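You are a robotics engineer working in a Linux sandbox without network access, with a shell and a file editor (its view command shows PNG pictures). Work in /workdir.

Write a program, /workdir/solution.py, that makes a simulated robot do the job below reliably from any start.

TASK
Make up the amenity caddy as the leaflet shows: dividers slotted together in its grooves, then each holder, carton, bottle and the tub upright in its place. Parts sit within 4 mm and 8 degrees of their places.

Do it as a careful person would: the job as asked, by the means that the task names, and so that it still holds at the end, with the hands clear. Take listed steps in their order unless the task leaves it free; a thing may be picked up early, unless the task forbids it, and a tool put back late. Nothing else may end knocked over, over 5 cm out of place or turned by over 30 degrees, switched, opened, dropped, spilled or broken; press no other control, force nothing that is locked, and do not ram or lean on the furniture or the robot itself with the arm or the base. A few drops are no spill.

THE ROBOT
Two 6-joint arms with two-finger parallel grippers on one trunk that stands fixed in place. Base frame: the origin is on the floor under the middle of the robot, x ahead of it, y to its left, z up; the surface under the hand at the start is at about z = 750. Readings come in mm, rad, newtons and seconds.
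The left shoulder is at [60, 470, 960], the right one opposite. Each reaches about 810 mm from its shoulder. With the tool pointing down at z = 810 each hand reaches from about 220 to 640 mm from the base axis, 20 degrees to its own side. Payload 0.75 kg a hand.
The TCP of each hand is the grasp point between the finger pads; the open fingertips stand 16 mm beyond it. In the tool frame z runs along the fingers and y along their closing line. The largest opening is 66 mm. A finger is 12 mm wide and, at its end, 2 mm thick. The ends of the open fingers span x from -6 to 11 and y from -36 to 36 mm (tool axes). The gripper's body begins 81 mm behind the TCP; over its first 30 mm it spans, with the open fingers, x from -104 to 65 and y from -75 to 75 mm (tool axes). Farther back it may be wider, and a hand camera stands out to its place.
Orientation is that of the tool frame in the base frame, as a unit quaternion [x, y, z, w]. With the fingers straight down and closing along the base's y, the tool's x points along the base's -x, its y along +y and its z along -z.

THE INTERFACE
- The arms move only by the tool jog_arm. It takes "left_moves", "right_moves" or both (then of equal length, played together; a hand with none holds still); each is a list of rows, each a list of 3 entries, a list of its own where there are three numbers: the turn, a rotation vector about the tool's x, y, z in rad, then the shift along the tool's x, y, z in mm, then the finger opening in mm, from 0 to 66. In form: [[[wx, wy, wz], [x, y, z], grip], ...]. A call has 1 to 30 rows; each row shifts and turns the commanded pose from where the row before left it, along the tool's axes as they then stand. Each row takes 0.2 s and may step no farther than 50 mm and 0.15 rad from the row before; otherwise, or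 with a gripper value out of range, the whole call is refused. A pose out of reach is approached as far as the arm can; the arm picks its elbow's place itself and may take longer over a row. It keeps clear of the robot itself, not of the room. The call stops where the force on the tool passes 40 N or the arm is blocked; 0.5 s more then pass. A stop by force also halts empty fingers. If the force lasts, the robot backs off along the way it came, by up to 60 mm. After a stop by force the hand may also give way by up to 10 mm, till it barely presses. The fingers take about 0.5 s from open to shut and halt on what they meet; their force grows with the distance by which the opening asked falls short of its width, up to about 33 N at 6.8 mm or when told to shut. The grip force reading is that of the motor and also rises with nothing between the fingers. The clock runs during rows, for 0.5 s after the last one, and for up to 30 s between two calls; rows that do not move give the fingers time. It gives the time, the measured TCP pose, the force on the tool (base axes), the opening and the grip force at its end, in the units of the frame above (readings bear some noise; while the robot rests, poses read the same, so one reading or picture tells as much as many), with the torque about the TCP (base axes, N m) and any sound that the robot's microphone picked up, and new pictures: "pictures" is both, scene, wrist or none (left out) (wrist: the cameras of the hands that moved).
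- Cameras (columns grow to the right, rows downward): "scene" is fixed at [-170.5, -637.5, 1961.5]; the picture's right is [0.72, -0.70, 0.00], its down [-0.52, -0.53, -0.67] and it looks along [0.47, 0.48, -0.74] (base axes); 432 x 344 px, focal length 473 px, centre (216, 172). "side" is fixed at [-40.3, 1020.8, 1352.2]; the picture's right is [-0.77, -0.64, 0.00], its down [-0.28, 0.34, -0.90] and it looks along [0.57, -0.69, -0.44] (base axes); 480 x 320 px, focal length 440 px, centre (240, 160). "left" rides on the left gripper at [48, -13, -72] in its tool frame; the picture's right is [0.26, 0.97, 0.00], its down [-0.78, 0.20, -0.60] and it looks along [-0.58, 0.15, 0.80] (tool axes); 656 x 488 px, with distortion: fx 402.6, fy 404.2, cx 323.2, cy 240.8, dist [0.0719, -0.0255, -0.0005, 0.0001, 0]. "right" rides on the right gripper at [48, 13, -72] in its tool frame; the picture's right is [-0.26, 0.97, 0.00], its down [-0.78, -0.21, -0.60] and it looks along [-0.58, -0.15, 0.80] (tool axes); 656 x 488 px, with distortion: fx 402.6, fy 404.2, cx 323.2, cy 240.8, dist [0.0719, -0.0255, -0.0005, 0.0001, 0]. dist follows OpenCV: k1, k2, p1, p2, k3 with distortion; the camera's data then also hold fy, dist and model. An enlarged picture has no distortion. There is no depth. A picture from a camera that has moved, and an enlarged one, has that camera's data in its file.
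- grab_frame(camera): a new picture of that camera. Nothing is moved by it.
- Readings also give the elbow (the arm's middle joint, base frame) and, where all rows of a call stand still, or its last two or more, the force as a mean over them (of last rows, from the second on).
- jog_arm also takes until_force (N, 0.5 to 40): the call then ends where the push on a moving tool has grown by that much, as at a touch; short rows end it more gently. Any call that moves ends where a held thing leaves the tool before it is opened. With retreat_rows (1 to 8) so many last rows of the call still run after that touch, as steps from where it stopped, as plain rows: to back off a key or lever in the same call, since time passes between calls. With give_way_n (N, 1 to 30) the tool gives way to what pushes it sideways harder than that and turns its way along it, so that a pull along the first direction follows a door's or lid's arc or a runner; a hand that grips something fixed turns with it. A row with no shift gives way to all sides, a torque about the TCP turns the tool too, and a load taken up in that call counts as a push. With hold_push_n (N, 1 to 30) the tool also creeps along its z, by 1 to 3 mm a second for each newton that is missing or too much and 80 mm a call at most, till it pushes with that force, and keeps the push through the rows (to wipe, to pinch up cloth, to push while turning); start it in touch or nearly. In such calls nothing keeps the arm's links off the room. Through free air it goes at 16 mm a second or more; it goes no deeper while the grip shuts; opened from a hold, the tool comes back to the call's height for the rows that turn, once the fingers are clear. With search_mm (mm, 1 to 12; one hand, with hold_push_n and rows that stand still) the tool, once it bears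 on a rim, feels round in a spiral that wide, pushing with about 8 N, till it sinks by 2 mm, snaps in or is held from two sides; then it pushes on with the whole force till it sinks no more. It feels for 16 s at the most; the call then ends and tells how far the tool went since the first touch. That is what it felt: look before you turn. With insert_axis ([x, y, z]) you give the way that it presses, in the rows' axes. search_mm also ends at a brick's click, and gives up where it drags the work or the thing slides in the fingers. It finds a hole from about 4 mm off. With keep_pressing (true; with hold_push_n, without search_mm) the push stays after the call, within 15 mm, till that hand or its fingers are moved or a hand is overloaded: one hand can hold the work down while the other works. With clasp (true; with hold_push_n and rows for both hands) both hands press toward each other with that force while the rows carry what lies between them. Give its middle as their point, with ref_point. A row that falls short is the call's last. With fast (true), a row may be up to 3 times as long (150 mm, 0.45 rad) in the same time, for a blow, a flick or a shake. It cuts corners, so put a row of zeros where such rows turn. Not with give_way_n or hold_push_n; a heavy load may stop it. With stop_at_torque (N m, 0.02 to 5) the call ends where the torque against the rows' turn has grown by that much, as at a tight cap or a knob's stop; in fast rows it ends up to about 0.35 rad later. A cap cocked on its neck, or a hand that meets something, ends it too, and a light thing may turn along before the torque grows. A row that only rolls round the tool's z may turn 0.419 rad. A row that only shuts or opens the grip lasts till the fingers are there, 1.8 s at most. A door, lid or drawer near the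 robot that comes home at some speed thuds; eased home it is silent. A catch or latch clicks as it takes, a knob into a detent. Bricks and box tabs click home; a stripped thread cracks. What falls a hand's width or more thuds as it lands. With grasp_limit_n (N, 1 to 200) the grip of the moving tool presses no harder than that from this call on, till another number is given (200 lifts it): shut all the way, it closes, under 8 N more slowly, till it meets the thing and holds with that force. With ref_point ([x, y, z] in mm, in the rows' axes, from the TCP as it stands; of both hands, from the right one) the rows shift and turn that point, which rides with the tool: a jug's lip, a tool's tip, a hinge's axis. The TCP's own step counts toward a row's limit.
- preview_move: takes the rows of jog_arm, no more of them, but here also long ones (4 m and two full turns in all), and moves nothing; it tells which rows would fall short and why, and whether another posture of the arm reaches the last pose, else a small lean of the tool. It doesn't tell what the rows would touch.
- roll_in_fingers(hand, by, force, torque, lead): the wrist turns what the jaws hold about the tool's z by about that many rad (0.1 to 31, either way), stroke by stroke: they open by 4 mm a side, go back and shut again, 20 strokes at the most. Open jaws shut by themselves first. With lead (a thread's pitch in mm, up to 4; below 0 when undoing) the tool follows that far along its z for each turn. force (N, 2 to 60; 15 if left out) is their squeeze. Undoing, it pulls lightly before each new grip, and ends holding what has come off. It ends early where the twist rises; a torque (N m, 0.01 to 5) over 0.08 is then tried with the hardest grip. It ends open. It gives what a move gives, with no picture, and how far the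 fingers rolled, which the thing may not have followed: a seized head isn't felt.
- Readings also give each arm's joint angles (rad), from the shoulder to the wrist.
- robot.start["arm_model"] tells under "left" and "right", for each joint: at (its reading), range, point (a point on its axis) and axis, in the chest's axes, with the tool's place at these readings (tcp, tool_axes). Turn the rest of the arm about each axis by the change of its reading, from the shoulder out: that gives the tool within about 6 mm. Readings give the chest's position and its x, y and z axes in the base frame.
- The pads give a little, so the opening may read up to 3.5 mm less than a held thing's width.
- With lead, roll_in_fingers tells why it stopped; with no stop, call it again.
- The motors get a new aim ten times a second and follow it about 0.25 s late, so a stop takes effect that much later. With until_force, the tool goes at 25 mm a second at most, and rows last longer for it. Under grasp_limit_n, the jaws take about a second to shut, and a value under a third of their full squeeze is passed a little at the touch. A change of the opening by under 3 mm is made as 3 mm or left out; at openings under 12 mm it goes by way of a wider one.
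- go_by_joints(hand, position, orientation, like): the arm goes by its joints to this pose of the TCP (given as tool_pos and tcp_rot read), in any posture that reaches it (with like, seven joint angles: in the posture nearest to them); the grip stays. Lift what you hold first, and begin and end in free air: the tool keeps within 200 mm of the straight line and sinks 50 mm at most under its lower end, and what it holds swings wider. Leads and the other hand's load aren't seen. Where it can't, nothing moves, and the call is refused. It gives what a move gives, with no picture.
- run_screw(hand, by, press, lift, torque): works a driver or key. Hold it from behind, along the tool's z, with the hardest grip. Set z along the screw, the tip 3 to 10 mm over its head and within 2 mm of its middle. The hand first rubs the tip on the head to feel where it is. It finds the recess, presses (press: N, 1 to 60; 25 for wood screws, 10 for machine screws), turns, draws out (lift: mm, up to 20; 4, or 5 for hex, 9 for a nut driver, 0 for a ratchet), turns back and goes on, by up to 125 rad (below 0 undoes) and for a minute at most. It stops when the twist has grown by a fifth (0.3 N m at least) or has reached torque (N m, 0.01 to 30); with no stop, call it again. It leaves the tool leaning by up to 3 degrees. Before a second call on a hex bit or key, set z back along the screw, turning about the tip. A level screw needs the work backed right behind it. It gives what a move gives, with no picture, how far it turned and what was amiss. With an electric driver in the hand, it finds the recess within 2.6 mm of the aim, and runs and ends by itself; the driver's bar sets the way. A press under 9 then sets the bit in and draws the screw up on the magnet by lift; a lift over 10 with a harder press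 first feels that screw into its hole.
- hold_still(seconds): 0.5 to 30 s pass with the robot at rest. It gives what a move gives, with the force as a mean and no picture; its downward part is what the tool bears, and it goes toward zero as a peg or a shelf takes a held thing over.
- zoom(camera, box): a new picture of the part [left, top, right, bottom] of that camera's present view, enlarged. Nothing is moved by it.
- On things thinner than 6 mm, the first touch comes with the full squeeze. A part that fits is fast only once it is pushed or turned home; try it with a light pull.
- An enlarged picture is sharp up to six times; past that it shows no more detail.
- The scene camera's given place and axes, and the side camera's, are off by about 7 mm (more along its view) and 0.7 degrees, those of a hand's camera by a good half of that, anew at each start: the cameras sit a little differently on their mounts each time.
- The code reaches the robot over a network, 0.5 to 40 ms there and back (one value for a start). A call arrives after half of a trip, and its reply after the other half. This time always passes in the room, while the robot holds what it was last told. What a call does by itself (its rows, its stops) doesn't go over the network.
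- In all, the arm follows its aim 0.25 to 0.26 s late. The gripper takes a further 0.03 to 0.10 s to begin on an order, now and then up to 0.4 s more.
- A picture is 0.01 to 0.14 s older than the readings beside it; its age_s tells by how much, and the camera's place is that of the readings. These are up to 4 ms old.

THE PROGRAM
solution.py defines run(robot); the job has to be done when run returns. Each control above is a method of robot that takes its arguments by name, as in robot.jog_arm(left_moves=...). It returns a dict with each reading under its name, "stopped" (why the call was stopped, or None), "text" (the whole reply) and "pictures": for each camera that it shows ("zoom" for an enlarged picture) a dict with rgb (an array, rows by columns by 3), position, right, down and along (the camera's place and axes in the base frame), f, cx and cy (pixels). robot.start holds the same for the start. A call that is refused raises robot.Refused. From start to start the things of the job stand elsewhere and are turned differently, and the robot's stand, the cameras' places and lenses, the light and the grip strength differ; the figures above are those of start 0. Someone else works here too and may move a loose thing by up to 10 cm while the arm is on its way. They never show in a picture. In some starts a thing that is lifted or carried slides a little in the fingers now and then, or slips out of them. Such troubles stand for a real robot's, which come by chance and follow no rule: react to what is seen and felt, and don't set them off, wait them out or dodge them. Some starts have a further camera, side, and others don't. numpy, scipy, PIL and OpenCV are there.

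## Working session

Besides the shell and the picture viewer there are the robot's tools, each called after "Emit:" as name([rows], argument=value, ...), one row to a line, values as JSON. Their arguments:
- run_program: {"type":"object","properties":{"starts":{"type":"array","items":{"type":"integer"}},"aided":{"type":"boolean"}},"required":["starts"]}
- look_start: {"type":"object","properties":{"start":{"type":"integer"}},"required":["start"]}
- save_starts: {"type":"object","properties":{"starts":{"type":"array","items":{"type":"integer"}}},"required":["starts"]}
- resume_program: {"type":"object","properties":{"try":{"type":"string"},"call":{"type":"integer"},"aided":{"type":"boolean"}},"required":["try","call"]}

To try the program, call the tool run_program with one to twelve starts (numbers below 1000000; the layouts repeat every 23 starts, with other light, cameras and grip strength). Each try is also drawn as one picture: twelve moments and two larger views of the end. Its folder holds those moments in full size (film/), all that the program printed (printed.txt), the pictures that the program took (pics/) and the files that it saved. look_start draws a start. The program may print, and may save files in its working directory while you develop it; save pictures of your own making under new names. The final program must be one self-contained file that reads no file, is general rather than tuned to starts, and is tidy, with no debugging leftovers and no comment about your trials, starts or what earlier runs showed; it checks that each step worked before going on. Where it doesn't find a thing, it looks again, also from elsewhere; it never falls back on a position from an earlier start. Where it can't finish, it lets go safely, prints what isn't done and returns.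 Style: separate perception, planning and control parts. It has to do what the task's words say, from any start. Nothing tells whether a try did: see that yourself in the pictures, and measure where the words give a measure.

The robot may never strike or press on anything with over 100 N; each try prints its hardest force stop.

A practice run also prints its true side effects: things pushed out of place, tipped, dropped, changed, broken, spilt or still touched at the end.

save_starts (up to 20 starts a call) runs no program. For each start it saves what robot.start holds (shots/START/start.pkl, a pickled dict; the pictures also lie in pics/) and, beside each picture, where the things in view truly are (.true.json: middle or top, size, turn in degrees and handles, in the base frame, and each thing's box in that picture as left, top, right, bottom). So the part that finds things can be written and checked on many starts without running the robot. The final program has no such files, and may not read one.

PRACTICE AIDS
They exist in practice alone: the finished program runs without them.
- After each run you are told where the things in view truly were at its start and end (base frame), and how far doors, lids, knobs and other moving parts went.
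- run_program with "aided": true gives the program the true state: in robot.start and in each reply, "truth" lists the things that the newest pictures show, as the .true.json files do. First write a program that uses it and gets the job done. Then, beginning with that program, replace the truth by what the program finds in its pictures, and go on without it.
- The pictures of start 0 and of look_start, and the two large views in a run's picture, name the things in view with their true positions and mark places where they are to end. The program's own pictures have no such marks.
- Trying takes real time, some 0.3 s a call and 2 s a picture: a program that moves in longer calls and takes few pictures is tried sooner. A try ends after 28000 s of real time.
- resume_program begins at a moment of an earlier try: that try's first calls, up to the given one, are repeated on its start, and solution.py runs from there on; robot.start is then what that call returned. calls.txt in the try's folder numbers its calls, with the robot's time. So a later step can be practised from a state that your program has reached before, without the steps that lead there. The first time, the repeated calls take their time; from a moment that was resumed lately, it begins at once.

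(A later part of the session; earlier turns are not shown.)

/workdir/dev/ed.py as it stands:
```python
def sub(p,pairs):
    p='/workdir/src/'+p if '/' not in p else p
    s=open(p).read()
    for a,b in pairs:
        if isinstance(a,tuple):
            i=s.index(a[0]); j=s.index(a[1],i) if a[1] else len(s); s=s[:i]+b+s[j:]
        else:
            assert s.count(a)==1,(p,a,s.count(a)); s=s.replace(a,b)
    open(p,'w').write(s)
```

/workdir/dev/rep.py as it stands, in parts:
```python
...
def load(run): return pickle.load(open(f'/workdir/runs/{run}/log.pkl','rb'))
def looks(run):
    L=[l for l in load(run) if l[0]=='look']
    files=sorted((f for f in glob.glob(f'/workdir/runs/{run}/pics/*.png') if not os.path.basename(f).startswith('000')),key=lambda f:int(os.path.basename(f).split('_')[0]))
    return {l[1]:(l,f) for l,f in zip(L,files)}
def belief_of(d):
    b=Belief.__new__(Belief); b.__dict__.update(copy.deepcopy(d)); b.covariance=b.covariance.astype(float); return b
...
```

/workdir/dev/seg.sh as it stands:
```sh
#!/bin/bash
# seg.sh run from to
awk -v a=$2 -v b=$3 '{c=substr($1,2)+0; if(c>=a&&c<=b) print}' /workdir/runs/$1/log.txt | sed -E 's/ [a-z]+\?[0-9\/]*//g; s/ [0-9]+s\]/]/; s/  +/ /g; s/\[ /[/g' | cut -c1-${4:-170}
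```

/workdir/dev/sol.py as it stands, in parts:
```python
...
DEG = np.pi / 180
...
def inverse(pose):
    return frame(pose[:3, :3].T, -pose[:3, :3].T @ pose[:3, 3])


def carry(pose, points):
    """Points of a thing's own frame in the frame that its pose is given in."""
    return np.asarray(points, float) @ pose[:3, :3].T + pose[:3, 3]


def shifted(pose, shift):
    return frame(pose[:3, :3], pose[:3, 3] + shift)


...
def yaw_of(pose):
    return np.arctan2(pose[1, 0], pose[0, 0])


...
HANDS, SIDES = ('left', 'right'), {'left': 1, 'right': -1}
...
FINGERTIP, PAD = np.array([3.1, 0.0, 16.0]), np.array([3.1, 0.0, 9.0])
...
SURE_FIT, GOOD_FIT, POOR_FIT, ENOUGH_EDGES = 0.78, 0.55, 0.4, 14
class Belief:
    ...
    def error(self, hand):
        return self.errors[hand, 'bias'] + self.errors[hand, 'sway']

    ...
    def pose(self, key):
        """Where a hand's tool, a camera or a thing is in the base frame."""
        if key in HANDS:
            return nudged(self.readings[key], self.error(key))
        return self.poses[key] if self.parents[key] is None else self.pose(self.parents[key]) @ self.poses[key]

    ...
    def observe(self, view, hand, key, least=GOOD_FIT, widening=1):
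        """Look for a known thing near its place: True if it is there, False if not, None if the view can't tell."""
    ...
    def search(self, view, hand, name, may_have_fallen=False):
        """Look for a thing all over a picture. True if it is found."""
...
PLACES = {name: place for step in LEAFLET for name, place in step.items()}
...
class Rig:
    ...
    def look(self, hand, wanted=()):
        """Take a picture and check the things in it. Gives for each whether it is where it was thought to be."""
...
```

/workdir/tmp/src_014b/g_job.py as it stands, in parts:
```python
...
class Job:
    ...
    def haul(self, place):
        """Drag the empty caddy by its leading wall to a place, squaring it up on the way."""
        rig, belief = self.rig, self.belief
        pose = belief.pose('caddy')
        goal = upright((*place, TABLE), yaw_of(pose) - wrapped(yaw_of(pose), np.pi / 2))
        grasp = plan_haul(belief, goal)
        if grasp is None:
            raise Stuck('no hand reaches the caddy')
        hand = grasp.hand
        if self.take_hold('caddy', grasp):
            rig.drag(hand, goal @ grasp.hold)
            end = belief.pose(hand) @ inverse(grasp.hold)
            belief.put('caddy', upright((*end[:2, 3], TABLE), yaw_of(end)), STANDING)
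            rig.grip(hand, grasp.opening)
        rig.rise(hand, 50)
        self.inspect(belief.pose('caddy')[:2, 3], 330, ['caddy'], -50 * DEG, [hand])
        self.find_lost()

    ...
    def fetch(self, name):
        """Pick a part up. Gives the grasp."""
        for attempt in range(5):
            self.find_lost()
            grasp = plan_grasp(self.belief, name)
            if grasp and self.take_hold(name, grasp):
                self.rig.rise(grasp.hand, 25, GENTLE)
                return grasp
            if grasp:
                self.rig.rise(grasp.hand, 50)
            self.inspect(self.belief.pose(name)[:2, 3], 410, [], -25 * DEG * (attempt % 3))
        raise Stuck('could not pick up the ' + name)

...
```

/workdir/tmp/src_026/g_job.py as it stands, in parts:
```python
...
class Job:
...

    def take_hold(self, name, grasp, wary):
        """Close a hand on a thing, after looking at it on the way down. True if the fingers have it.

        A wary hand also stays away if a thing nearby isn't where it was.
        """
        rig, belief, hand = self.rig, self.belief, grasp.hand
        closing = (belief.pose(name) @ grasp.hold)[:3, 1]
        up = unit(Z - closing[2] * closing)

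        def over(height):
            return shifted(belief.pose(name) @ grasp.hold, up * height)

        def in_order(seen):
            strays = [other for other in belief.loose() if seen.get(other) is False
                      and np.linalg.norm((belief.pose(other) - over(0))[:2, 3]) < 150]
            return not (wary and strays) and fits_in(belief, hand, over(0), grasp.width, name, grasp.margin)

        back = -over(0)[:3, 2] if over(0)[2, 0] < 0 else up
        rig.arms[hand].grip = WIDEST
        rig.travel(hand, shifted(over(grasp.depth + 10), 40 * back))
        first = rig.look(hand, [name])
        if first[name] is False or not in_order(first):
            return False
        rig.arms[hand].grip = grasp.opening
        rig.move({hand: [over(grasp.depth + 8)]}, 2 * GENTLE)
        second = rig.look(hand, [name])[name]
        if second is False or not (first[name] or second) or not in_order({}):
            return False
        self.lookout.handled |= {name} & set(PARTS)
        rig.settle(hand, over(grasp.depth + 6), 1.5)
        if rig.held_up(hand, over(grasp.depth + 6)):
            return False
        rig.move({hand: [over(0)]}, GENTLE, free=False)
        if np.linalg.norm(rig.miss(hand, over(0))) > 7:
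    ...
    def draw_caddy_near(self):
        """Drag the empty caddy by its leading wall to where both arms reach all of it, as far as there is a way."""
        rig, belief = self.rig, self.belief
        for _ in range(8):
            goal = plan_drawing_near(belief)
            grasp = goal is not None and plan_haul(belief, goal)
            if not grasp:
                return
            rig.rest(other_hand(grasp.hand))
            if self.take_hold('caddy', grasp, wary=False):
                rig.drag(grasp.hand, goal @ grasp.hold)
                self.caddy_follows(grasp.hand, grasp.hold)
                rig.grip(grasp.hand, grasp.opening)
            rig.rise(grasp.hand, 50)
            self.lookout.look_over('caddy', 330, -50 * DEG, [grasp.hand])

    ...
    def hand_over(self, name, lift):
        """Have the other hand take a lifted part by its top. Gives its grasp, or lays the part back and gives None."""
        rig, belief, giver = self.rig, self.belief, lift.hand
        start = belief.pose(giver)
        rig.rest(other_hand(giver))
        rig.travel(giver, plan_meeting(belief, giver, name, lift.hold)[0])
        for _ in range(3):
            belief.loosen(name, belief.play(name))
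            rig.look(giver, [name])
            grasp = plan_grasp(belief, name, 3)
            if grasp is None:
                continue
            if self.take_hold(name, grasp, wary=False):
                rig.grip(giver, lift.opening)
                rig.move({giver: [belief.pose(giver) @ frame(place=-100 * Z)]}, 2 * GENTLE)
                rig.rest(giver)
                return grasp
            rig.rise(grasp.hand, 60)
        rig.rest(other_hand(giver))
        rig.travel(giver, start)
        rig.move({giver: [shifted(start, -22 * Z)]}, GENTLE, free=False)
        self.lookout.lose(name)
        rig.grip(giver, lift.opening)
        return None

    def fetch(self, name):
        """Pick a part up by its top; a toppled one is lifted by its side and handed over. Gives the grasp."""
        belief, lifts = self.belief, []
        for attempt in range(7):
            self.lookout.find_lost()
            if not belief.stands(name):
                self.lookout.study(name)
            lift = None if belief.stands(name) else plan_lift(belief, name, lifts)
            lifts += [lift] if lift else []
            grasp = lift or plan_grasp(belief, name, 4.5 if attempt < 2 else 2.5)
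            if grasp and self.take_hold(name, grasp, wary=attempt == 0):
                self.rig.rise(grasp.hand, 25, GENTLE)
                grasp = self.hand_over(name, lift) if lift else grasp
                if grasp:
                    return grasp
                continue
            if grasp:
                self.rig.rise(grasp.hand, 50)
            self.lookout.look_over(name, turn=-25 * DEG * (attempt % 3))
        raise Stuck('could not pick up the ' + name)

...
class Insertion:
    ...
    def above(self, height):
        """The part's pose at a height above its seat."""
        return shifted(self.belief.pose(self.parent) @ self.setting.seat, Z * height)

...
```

```bash
cd /workdir && python3 dev/sum.py 026 | cut -c1-230; ls runs/026_start146 runs/026_start146/film | head -40; grep -c "" runs/026_start146/calls.txt; grep -l "truly" -r runs/026_start146 | head; grep -h "STOPPED" runs/026_*/log.txt | cut -c1-140
```

```text
146 surv@0i6 draw@14h3i3 lodi@64 fishdi@105e2 seshdi@150s1 fiho@195 seho@229 tub@262h2i1 soap@298 shca@328 deki@359 shamp@395 condi@426 shge@457 lotio@489i4 push@532 773s
147 surv@0i12 draw@26h2i2 lodi@56 fishdi@96 seshdi@134s6 fiho@200 seho@233 tub@264h2i1 soap@306 shca@338h2i1e3 deki@385 shamp@419 condi@454e6 shge@514 lotio@549i4 push@592 909s
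148 surv@0i6 draw@14i1 lodi@29 fishdi@67 seshdi@104 fiho@145 seho@178 tub@212 soap@243 shca@273 deki@307 shamp@340 condi@373 shge@407 lotio@439i4 push@485 703s
149 surv@0i6 draw@14h3i3 lodi@59e2 fishdi@105 seshdi@144e2 fiho@193 seho@227 tub@261 soap@293 shca@324 deki@354 shamp@386 condi@420 shge@452 lotio@485i4 push@530 784s
150 surv@0i6 draw@14h2i2 lodi@48 fishdi@88e3 seshdi@140 fiho@184e2 seho@225 tub@263 soap@298 shca@329 deki@361 shamp@395 condi@429 shge@463 lotio@499i4 push@543 789s
151 surv@0i8 draw@18h3i3 lodi@68e2 fishdi@111 seshdi@152e2 fiho@198h2i3<los seho@237 tub@268 soap@304e2 shca@340 deki@373 shamp@405 condi@441 shge@474 lotio@507i4 push@551 814s
152 surv@0i6 draw@14h2i2 lodi@48e3 fishdi@99 seshdi@138s1 fiho@182 seho@213 tub@245 soap@281 shca@311 deki@343 shamp@377 condi@410 shge@444 lotio@478i4 push@523 767s
153 surv@0i8<los<los<los draw@18h2i2 lodi@53 fishdi@94s2 seshdi@143e2s3 fiho@203 seho@239 tub@269 soap@301 shca@331 deki@363e3 shamp@405 condi@442 shge@476 lotio@509i4 push@553 820s
154 surv@0i7 draw@16h2i2 lodi@48 fishdi@88 seshdi@128 fiho@168 seho@201 tub@235 soap@269 shca@298 deki@327 shamp@359 condi@390 shge@422 lotio@455i4 push@499 722s
155 surv@0i7 draw@16h2i2 lodi@51s1 fishdi@96 seshdi@136 fiho@176 seho@209 tub@239 soap@270 shca@300 deki@330 shamp@362 condi@399h3i2 shge@447 lotio@482i4 push@530 791s
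156 surv@0i7 draw@16h3i3 lodi@65 fishdi@104 seshdi@141 fiho@181 seho@215 tub@249s1 soap@287 shca@317 deki@347 shamp@381 condi@413 shge@447 lotio@482i4 push@526 790s
168 surv@0i6 draw@14h2i2 lodi@49 fishdi@90e2 seshdi@135s3 fiho@189 seho@224 tub@257 soap@290 shca@319 deki@350 shamp@383 condi@414 shge@447 lotio@481i4 push@524 783s
runs/026_start146:
calls.txt
film
film.png
log.pkl
log.txt
pics
printed.txt
solution.py

runs/026_start146/film:
00_0s.png
01_41s.png
02_65s.png
03_103s.png
04_130s.png
05_186s.png
06_233s.png
07_331s.png
08_410s.png
09_568s.png
10_670s.png
11_773s.png
558
runs/026_start146/solution.py
```

```bash
cd /workdir && dev/seg.sh 026_start147 454 506 170 | grep -v "look\|##" | cut -c1-135 | head -48; echo; dev/seg.sh 026_start155 399 420 200 | cut -c1-200 | head -40
```

```text
[454] rel shamp caddy+fiho+shamp [-0.7 1.5 0.2] tilt [0. 0.2] yaw 0.00 sd [0.5, 0.55, 0.23] h 0.2..0.2
[455] mv r [538.7 -250. 913.6] miss [-1.2 1.8 4. ] [0.7 -0.1 0.1] F [1.3 1.2 -0.6] 
[457] mv r [552.7 -249.5 874.1] miss [-0.4 3.1 3.8] [0.6 -0.2 -0. ] F [-9. -3.7 0.9] 
[459] mv r [552.8 -249.6 872. ] miss [0.4 1.2 1.7] [0.6 0.1 -0.1] F [0.4 -0.4 3. ] 
[460] mv r [552.8 -249.6 872. ] miss [-1.7 1.2 -1.3] [0.6 0.4 -0.1] F [3. 0. 3.5] 
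[461] mv r [552.8 -249.6 872. ] miss [-0.9 1.2 1.2] [0.2 0.5 -0.2] F [-9.4 -5.7 0.1] 
[462] mv r [552.8 -249.6 834. ] miss [-0.6 -0.4 2. ] [0.3 0.1 -0.1] F [1.2 1.3 3.2] C
[463] grip r 0 -> 29.7 19.1
[464] mv r [551.8 -250.4 859.7] miss [-1.3 0.5 0.9] [0.2 0. -0.2] F [-0.9 -0.5 -7.2] 
[465] mv l [226.7 157.8 919.4] miss [1.6 -0.2 6.5] [-1.1 -0.7 -0.2] F [1.2 -1. 1. ] 
[466] mv r [310.4 48.7 967.2] miss [-0.4 -0.8 -4.1] [-0.3 0. 0. ] F [-5.5 -10.7 -3.1] 
[468] rel condi caddy+condi+fiho [-0.3 -2.8 116.7] tilt [-0.5 -0.4] yaw 0.00 sd [1.46, 0.96, 2.18] h 116.5..116.9
[469] mv r [311.2 48.5 893.5] miss [1. 1.2 0.4] [-0.1 -0.2 0. ] F [1. 2.2 1.6] 
[471] rel condi caddy+condi+fiho [-0.3 0. 48.1] tilt [-6.4 -1.2] yaw 0.00 sd [0.35, 0.25, 0.75] h 46.4..49.9
[472] mv r [307.8 48.5 889.6] miss [0.8 -0.9 -1. ] [-0.4 0.1 -0.1] F [5.4 13.4 -1.9] 
[473] mv r [307.8 48.5 889.6] miss [-0.7 -0.8 -0.3] [0.2 -0. -0. ] F [6.6 12.6 -2.3] 
[474] stir r 1.2 miss [2.4 0.3 5.4] F [4.9 10.7 0.7]
[476] rel condi caddy+condi+fiho [-1.2 4.9 40.1] tilt [-0.1 -0.1] yaw 0.00 sd [0.81, 0.63, 0.75] h 40.1..40.2
[477] mv r [310.4 50. 891.5] miss [0.6 0.3 -0.2] [-0.2 0. -0. ] F [0.5 1. -6.4] 
[478] mv r [309.1 48.5 890.7] miss [1.2 -0.4 -0.6] [0.2 -0.2 -0.2] F [4.9 12.2 -2.8] 
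[479] mv r [309.1 48.5 890.7] miss [0. 0.4 1. ] [-0. -0. 0.] F [-4.8 -10.6 -0.9] 
[480] stir r 1.5 miss [1.5 0.5 4. ] F [5.8 11.4 -1.6]
[482] rel condi caddy+condi+fiho [-1.2 4.6 40.1] tilt [0.6 0.8] yaw 0.00 sd [0.62, 0.57, 0.55] h 39.8..40.3
[483] mv r [310.1 49. 891.5] miss [-0.5 0.2 0.6] [0.3 -0.1 0. ] F [0.1 0.1 -5.7] 
[484] stir r 1.8 miss [1.5 -0.2 4.4] F [4.5 8.8 -1.5]
[486] rel condi caddy+condi+fiho [-0.2 5.5 40. ] tilt [0.5 0.4] yaw 0.00 sd [0.52, 0.52, 0.44] h 39.9..40.2
[487] mv r [311.2 48.6 891.6] miss [-0.4 -0.1 1. ] [-0.1 0.1 0. ] F [1.4 4.3 -5.9] 
[488] mv r [309.8 48.9 890.7] miss [0.6 -0.5 2. ] [0.3 -0.4 -0.2] F [-4.3 -8.5 -0.1] 
[489] mv r [309.8 48.9 890.7] miss [0.7 -0.8 -1. ] [0.1 -0.1 -0.1] F [-2.9 -9.5 -0.3] 
[490] stir r 2.1 miss [1.2 0.7 4.3] F [5.3 9.7 -1.1]
[492] rel condi caddy+condi+fiho [-0.7 4.9 40. ] tilt [0.2 0. ] yaw 0.00 sd [0.5, 0.51, 0.42] h 40.0..40.1
[493] mv r [311. 49.7 891.6] miss [0. 0.2 -0.6] [-0.2 0. -0. ] F [2.4 4.2 -5.1] 
[494] mv r [309.8 48.8 890.8] miss [0.4 -0.2 -1.7] [-0.2 -0.1 0.1] F [5.9 13.1 -3.4] 
[495] stir r 2.4 miss [1.1 0.7 4.1] F [5. 12.3 0.1]
[497] rel condi caddy+condi+fiho [-0.2 4.8 39.9] tilt [0.4 -0. ] yaw 0.00 sd [0.5, 0.51, 0.41] h 39.8..40.0
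[498] mv r [310.8 49.4 891.5] miss [0.3 -0.8 0.1] [-0.1 -0. -0.2] F [0.1 -0.2 -6.5] 
[499] mv r [309.8 49. 890.7] miss [0.1 -0.5 0.1] [-0.1 0. -0. ] F [0.6 1.4 3.3] 
[500] stir r 2.4 miss [-2.3 -0.4 -0.6] F [3.7 9.2 -3.6]
[502] rel condi caddy+condi+fiho [0.6 0.3 35.5] tilt [-0.4 -0.7] yaw 0.00 sd [0.53, 0.51, 0.41] h 35.3..35.7
[503] mv r [309.5 48.1 873.7] miss [-2. 0. -1.9] [-0.4 0.2 -0.1] F [-0.6 2.1 4.7] C
[504] mv r [309.5 48.1 863.8] miss [-1.8 -0.1 -1.2] [-0.4 0.2 -0.1] F [-1. 2. 4.2] C
[505] mv r [309.5 48.1 854.8] miss [-1.2 1.1 0.9] [-0. 0.1 -0.1] F [-0.2 1.5 4.6] C
[506] mv r [309.5 48.1 847.8] miss [-0.5 0.7 0.8] [0.1 0.1 -0.2] F [-0.6 2.1 4.9] C

[399] look r fitr+100/134
[399] rel shamp caddy+fiho+shamp [0.3 0.1 0.4] tilt [-0.5 -0.7] yaw 0.00 sd [0.67, 0.73, 0.67] h 0.1..0.6
[399] ## install conditioner
[399] ## fetch conditioner
[399] ## take_hold conditioner
[400] mv r [573.7 -109.1 905.1] miss [-1.6 1.5 2.8] [0.3 0.4 0.2] F [0.5 0.6 0.1] 
[401] look r
[402] mv r [598.6 -102.3 872.6] miss [0.2 1.3 0.7] [0.2 0.1 0.4] F [-9.1 -7.2 1.7] 
[403] look r condi!37/67
[403] #FAILED take_hold
[404] mv r [598.9 -100.9 923.4] miss [-1.1 1.2 -3.3] [-0.1 0.6 -0.1] F [-0.3 1.1 -5.4] 
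[404] ## inspect [606.7 -100.2] 410
[405] mv l [330. 330. 980.] miss [1.9 -0.2 5.8] [-0.8 -1.1 -0.1] F [1.8 -1.1 2.2] 
[406] mv r [391.9 -58.6 1018.9] miss [0.1 0. 0.2] [0.1 -0.1 -0.1] F [-2.3 -3. -3.5] 
[407] look r totr+95/118~6 condi+90/64 lotio+96/65
[407] ## take_hold conditioner
[408] mv r [573.7 -109. 905.1] miss [-2.1 0.3 4.3] [0.1 -0. 0.1] F [0. -0.4 0.3] 
[409] look r
[410] mv r [598.7 -102.2 872.6] miss [-0.9 0.8 2.2] [0.3 0.1 -0. ] F [-8.9 -6.8 1.7] 
[411] look r
[411] #FAILED take_hold
[412] mv r [597.8 -101.4 924.9] miss [0. 0.6 -1.2] [0. 0.5 0. ] F [-0.1 0.1 -5.4] 
[412] ## inspect [606.8 -100.2] 410
[413] mv r [435.1 -134.3 1052.5] miss [0.9 -1.5 4.1] [0.2 -0.4 -0.3] F [-2.1 -2.1 -2. ] 
[414] look r totr+96/86~2 condi+81/60~2 shge+91/52 lotio+91/61
[414] ## take_hold conditioner
[415] mv r [574.1 -109.2 905.1] miss [0.6 1.4 6.1] [0.4 -0.2 -0.2] F [1.9 0.3 0.7] 
[416] look r condi+57/33
[417] mv r [599. -102.3 872.6] miss [-1.5 0.4 -1.3] [-0.1 0.5 -0.1] F [-8.6 -6.9 1.5] 
[418] look r
[419] mv r [599. -102.3 870.6] miss [0.8 1.1 0.9] [0.4 -0.2 0.1] F [1.7 1.3 3.7] 
[420] mv r [599. -102.3 832.6] miss [-1.1 0. -0.4] [0.1 0.2 0.1] F [-0.5 -0.2 3.2] C
```

```bash
cd /workdir && cat > tmp/q3.py <<'E'
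import sys; sys.path.insert(0,'/workdir/dev')
from rep import *
np.set_printoptions(precision=2,suppress=True,linewidth=200)
LL=looks('026_start147'); name='conditioner'
for c in (468,470,471,475,476,481,482,485,486):
  for k in (3,4):
    b=belief_of(LL[c][0][k]); b.readings=LL[c][0][4]['readings']; par,seat=PLACES[name]; S=b.pose(par)@seat; P=b.pose(name); hold=inverse(b.poses[name])
    print(c,k,'seat',S[:3,3],'foot',P[:3,3],'axis',P[:3,2]/DEG,'yaw %.0f'%(yaw_of(P)/DEG),'tool',b.pose('right')[:3,3],'pad in part',carry(hold,PAD),'err',b.error('right')[:3]/DEG)
E
OMP_NUM_THREADS=1 python3 tmp/q3.py | cut -c1-220; OMP_NUM_THREADS=1 python3 dev/rep.py 026_start155 409 411 026_start147 481 482
```

```text
468 3 seat [312.89  51.86 765.99] foot [312.07  49.23 881.3 ] axis [-0.5   0.55 57.29] yaw 58 tool [310.03  47.87 963.03] pad in part [-2.3   0.04 72.21] err [ 0.4  -2.24  0.65]
468 4 seat [313.11  51.67 766.55] foot [309.92  51.71 883.26] axis [ 0.29  0.26 57.29] yaw 57 tool [308.65  49.14 963.25] pad in part [-3.09 -0.14 70.45] err [ 0.97 -1.8   0.08]
470 3 seat [313.11  51.67 766.55] foot [314.32  52.74 814.  ] axis [-0.37 -0.11 57.29] yaw 58 tool [312.15  49.64 893.95] pad in part [-3.09 -0.14 70.45] err [ 0.97 -1.8   0.08]
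470 4 seat [313.17  51.86 766.58] foot [314.5   52.13 813.57] axis [-0.39 -0.21 57.29] yaw 58 tool [312.35  48.89 893.5 ] pad in part [-3.07 -0.15 70.44] err [ 1.11 -1.82  0.17]
471 3 seat [313.17  51.86 766.58] foot [314.5   52.13 813.57] axis [-0.39 -0.21 57.29] yaw 58 tool [312.35  48.89 893.5 ] pad in part [-3.07 -0.15 70.44] err [ 1.11 -1.82  0.17]
471 4 seat [317.84  53.4  765.96] foot [312.79  52.41 813.81] axis [ 0.4  -0.57 57.29] yaw 58 tool [311.79  48.75 893.63] pad in part [-2.98 -0.17 70.33] err [ 1.41 -0.99  0.2 ]
475 3 seat [317.84  53.4  765.96] foot [320.91  54.4  807.54] axis [-6.56 -2.01 56.88] yaw 57 tool [310.19  48.75 886.53] pad in part [-2.98 -0.17 70.33] err [ 1.41 -0.99  0.2 ]
475 4 seat [317.83  52.06 767.18] foot [319.43  52.36 806.97] axis [-5.2  -0.06 57.06] yaw 57 tool [310.17  48.81 886.64] pad in part [-3.33 -0.19 70.69] err [ 1.37 -0.99  0.22]
476 3 seat [317.83  52.06 767.18] foot [319.43  52.36 806.97] axis [-5.2  -0.06 57.06] yaw 57 tool [310.17  48.81 886.64] pad in part [-3.33 -0.19 70.69] err [ 1.37 -0.99  0.22]
476 4 seat [317.85  51.79 767.04] foot [319.15  52.98 807.43] axis [-4.98  0.08 57.08] yaw 57 tool [310.41  50.01 886.56] pad in part [-2.86 -0.13 70.09] err [ 1.48 -1.1   0.33]
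481 3 seat [317.85  51.79 767.04] foot [319.89  53.13 807.15] axis [-5.51 -0.66 57.03] yaw 61 tool [310.61  49.01 886.16] pad in part [-2.86 -0.13 70.09] err [ 1.48 -1.1   0.33]
481 4 seat [318.09  51.53 767.1 ] foot [319.36  52.63 807.22] axis [-5.52 -0.8  57.02] yaw 61 tool [310.46  48.98 886.18] pad in part [-2.12 -0.15 70.  ] err [ 1.49 -1.09  0.34]
482 3 seat [318.09  51.53 767.1 ] foot [319.36  52.63 807.22] axis [-5.52 -0.8  57.02] yaw 61 tool [310.46  48.98 886.18] pad in part [-2.12 -0.15 70.  ] err [ 1.49 -1.09  0.34]
482 4 seat [318.12  51.55 767.12] foot [319.26  52.86 807.41] axis [-5.57 -0.71 57.02] yaw 61 tool [310.14  48.97 886.29] pad in part [-2.5  -0.18 69.94] err [ 1.45 -1.13  0.36]
485 3 seat [318.12  51.55 767.12] foot [320.28  52.01 807.57] axis [-5.43 -0.39 57.04] yaw 61 tool [311.34  48.57 886.49] pad in part [-2.5  -0.18 69.94] err [ 1.45 -1.13  0.36]
485 4 seat [318.03  51.58 767.19] foot [320.14  52.06 807.47] axis [-5.39 -0.45 57.04] yaw 61 tool [311.29  48.59 886.49] pad in part [-2.44 -0.21 70.03] err [ 1.45 -1.12  0.36]
486 3 seat [318.03  51.58 767.19] foot [320.14  52.06 807.47] axis [-5.39 -0.45 57.04] yaw 61 tool [311.29  48.59 886.49] pad in part [-2.44 -0.21 70.03] err [ 1.45 -1.12  0.36]
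486 4 seat [318.03  51.57 767.19] foot [320.12  51.93 807.56] axis [-5.37 -0.28 57.04] yaw 61 tool [311.21  48.6  886.49] pad in part [-2.55 -0.17 69.95] err [ 1.45 -1.16  0.36]
```

View /workdir/tmp/a.jpg

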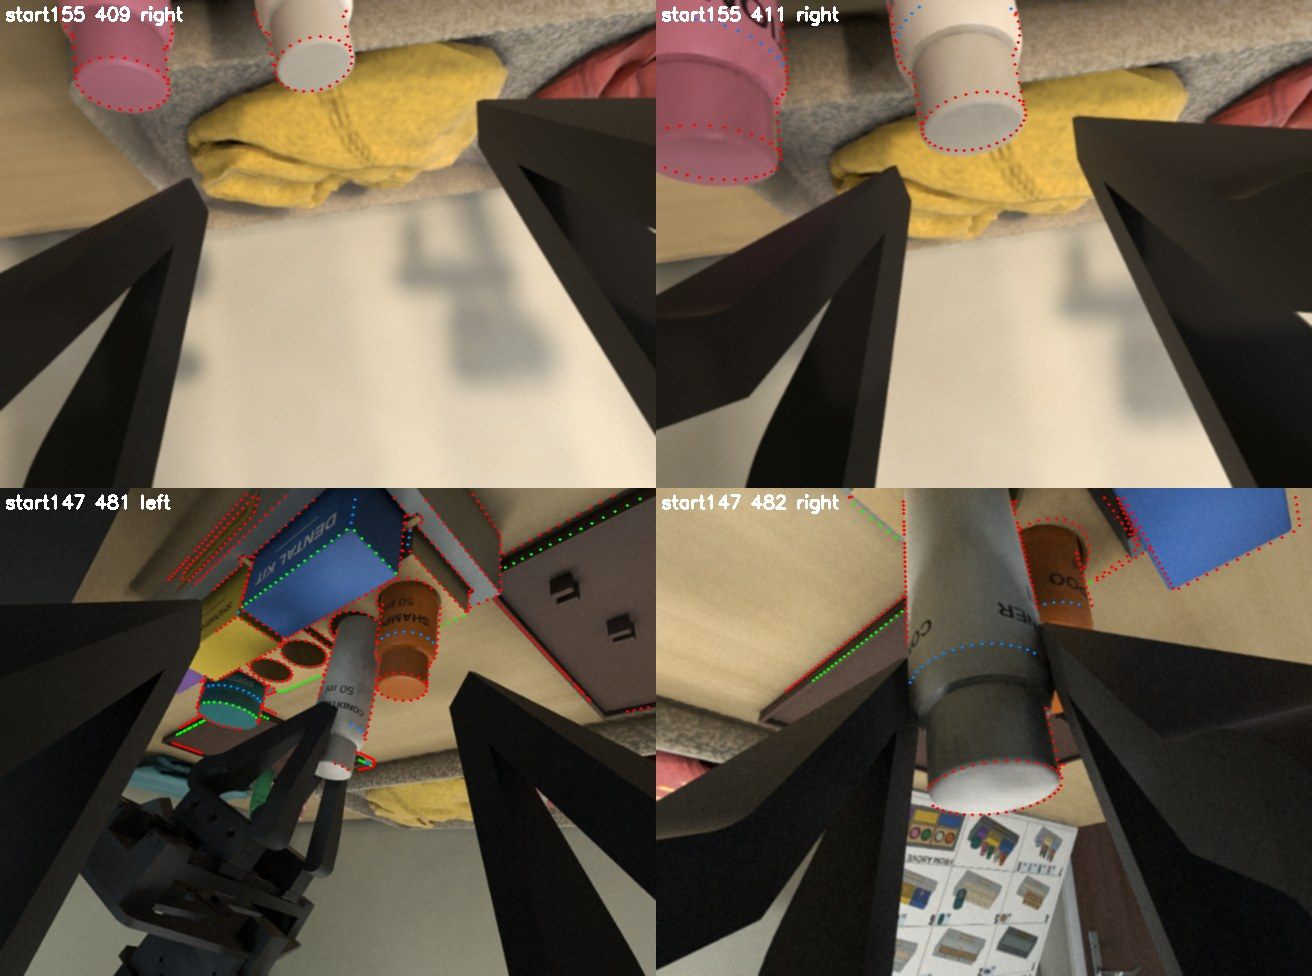

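```bash
cd /workdir && dev/seg.sh 026_start147 470 476 260 | grep "look"; cat > tmp/q4.py <<'E'
# largest believed tilt of things that stand in the caddy or on the table, over all logged looks
import sys; sys.path.insert(0,'/workdir/dev')
from rep import *
for run in sorted(glob.glob('/workdir/runs/0[12][468]_start*')):
    run=os.path.basename(run)
    if run[:3] not in('018','024','026'): continue
    worst={}
    for l in load(run):
        if l[0]!='look': continue
        d=l[4]
        for n,p in d['poses'].items():
            if isinstance(n,str) and d['parents'][n] not in HANDS:
                t=np.degrees(np.arccos(np.clip(p[2,2],-1,1)))
                if t>worst.get(n,(1.8,))[0]: worst[n]=(round(float(t),1),l[1],d['parents'][n])
    if worst: print(run,worst)
E
OMP_NUM_THREADS=1 python3 tmp/q4.py | cut -c1-250
```

```text
[470] look l caddy+93/154 fiho+92/44 condi+91/46 seho+100/57 tub+94/44 deki+97/68 shca+99/34 shamp+88/47
[471] look r caddy+77/21~2 fihoW84/53~6 condi+85/101 fitr+100/38~3
[475] look l caddy+92/153 fiho+77/46~2 condi+97/30~3 seho+97/59 tub+94/42 deki+96/68 shca+96/34 shamp+71/48
[476] look r condi+80/99 fitr+98/27
018_start124 {'second short divider': (3.8, 169, 'caddy'), 'shower cap': (2.8, 338, 'caddy'), 'lotion': (1.9, 507, 'second holder')}
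018_start126 {'first short divider': (1.8, 130, 'caddy')}
018_start127 {'second short divider': (3.1, 195, 'caddy')}
018_start128 {'soap': (2.0, 348, 'caddy')}
018_start129 {'long divider': (2.4, 182, 'caddy')}
018_start130 {'second short divider': (2.3, 180, 'caddy')}
018_start131 {'second short divider': (2.4, 167, 'caddy')}
024_start137 {'first short divider': (4.3, 124, 'caddy')}
024_start139 {'long divider': (4.0, 223, 'caddy'), 'second short divider': (2.4, 219, 'caddy')}
024_start144 {'long divider': (2.5, 192, 'caddy')}
024_start145 {'second short divider': (90.0, 180, None)}
026_start147 {'second short divider': (2.3, 199, 'caddy'), 'first holder': (6.2, 471, 'caddy'), 'shampoo': (2.0, 518, 'first holder'), 'conditioner': (3.9, 514, 'first holder'), 'toiletries tray': (1.8, 602, None)}
026_start156 {'second short divider': (1.9, 180, 'caddy')}
```

```bash
cd /workdir && python3 - <<'E'
import glob,re,collections
C=collections.Counter()
for f in sorted(glob.glob('runs/0[12]*_start*/log.txt')):
    if f[5:8] not in ('017','018','024','025','026'): continue
    stage=cur=None
    for l in open(f):
        m=re.search(r'## (\w+) ?(.*)',l)
        if m:
            if m[1]=='install': cur=m[2].strip()
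            if m[1] in('take_hold','approach','enter','sink','release','shove','hand_over'): stage=m[1]
        for w in re.findall(r' (\w+)W(\d+)/\d+(~\d+)?',l):
            sh=''.join(x[:2] for x in cur.split()) if cur and ' ' in cur else (cur or '')[:5]
            kind='caddy' if w[0]=='caddy' else 'part' if w[0]==sh else 'parent'
            C[stage,kind]+=1
            if kind=='parent' or (stage=='release' and kind=='part'): print(f[5:17],l[:12],stage,w)
print(C)
E
python3 - <<'E'
import sys; sys.path.insert(0,'/workdir/dev')
from ed import sub
sub('g_job.py',[
("return shifted(self.belief.pose(self.parent) @ self.setting.seat, Z * height)","return self.belief.pose(self.parent) @ shifted(self.setting.seat, Z * height)"),
("""    def take_hold(self, name, grasp, wary):
        \"\"\"Close a hand on a thing, after looking at it on the way down. True if the fingers have it.

        A wary hand also stays away if a thing nearby isn't where it was.
""","""    def take_hold(self, name, grasp, wary=False, least=GOOD_FIT):
        \"\"\"Close a hand on a thing, after looking at it on the way down. True if the fingers have it.

        least is how well it has to fit a picture. A wary hand also stays away if a thing nearby isn't where it was.
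"""),
("""        def in_order(seen):
""","""        def look():
            seen = rig.look(hand, [name])
            return {**seen, name: seen[name] or belief.observe(rig.views[hand], hand, name, least)}

        def in_order(seen):
"""),
("first = rig.look(hand, [name])","first = look()"),
("second = rig.look(hand, [name])[name]","second = look()[name]"),
("self.take_hold('caddy', grasp, wary=False)","self.take_hold('caddy', grasp)"),
("self.take_hold(name, grasp, wary=False)","self.take_hold(name, grasp)"),
("self.take_hold(name, grasp, wary=attempt == 0)","self.take_hold(name, grasp, wary=attempt == 0, least=GOOD_FIT if attempt < 3 else POOR_FIT)"),
])
E
```

```text
017_start111 [191 268s] l release ('seshdi', '74', '~10')
017_start112 [189 268s] l release ('seshdi', '75', '~10')
017_start120 [445 607s] l enter ('fiho', '72', '')
017_start120 [457 619s] l release ('fiho', '71', '')
018_start122 [551 759s] l sink ('seho', '71', '')
018_start127 [195 275s] l release ('seshdi', '74', '~9')
018_start131 [167 218s] l release ('seshdi', '82', '~15')
018_start132 [195 275s] l release ('seshdi', '77', '~9')
026_start147 [96 150s] lo release ('lodi', '88', '~2')
026_start147 [471 670s] l approach ('fiho', '84', '~6')
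026_start156 [347 465s] l release ('shca', '78', '~3')
Counter({('release', 'part'): 7, ('approach', 'part'): 7, ('sink', 'part'): 2, ('approach', 'caddy'): 2, ('enter', 'parent'): 1, ('release', 'parent'): 1, ('sink', 'parent'): 1, ('sink', 'caddy'): 1, ('take_hold', 'part'): 1, ('approach', 'parent'): 1, ('enter', 'caddy'): 1})
```

```bash
cd /workdir && wc -l src/*.py && cat build.sh && diff -r tmp/src_026 src
```

```text
   157 src/a_head.py
   233 src/b_models.py
   365 src/c_vision.py
   290 src/d_belief.py
   441 src/e_planning.py
   194 src/f_control.py
   478 src/g_job.py
  2158 total
#!/bin/bash
# no args: only dev/sol.py ; "final": solution.py = sol ; files: solution.py = sol + files
cd /workdir; cat src/[a-z]_*.py > dev/sol.py
if [ "$1" = final ]; then cp dev/sol.py solution.py; elif [ -n "$1" ]; then cat dev/sol.py "$@" > solution.py; fi
diff -r tmp/src_026/g_job.py src/g_job.py
131c131
<     def take_hold(self, name, grasp, wary):
---
>     def take_hold(self, name, grasp, wary=False, least=GOOD_FIT):
134c134
<         A wary hand also stays away if a thing nearby isn't where it was.
---
>         least is how well it has to fit a picture. A wary hand also stays away if a thing nearby isn't where it was.
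142a143,146
>         def look():
>             seen = rig.look(hand, [name])
>             return {**seen, name: seen[name] or belief.observe(rig.views[hand], hand, name, least)}
> 
151c155
<         first = rig.look(hand, [name])
---
>         first = look()
156c160
<         second = rig.look(hand, [name])[name]
---
>         second = look()[name]
208c212
<             if self.take_hold('caddy', grasp, wary=False):
---
>             if self.take_hold('caddy', grasp):
259c263
<             if self.take_hold(name, grasp, wary=False):
---
>             if self.take_hold(name, grasp):
282c286
<             if grasp and self.take_hold(name, grasp, wary=attempt == 0):
---
>             if grasp and self.take_hold(name, grasp, wary=attempt == 0, least=GOOD_FIT if attempt < 3 else POOR_FIT):
349c353
<         return shifted(self.belief.pose(self.parent) @ self.setting.seat, Z * height)
---
>         return self.belief.pose(self.parent) @ shifted(self.setting.seat, Z * height)
```

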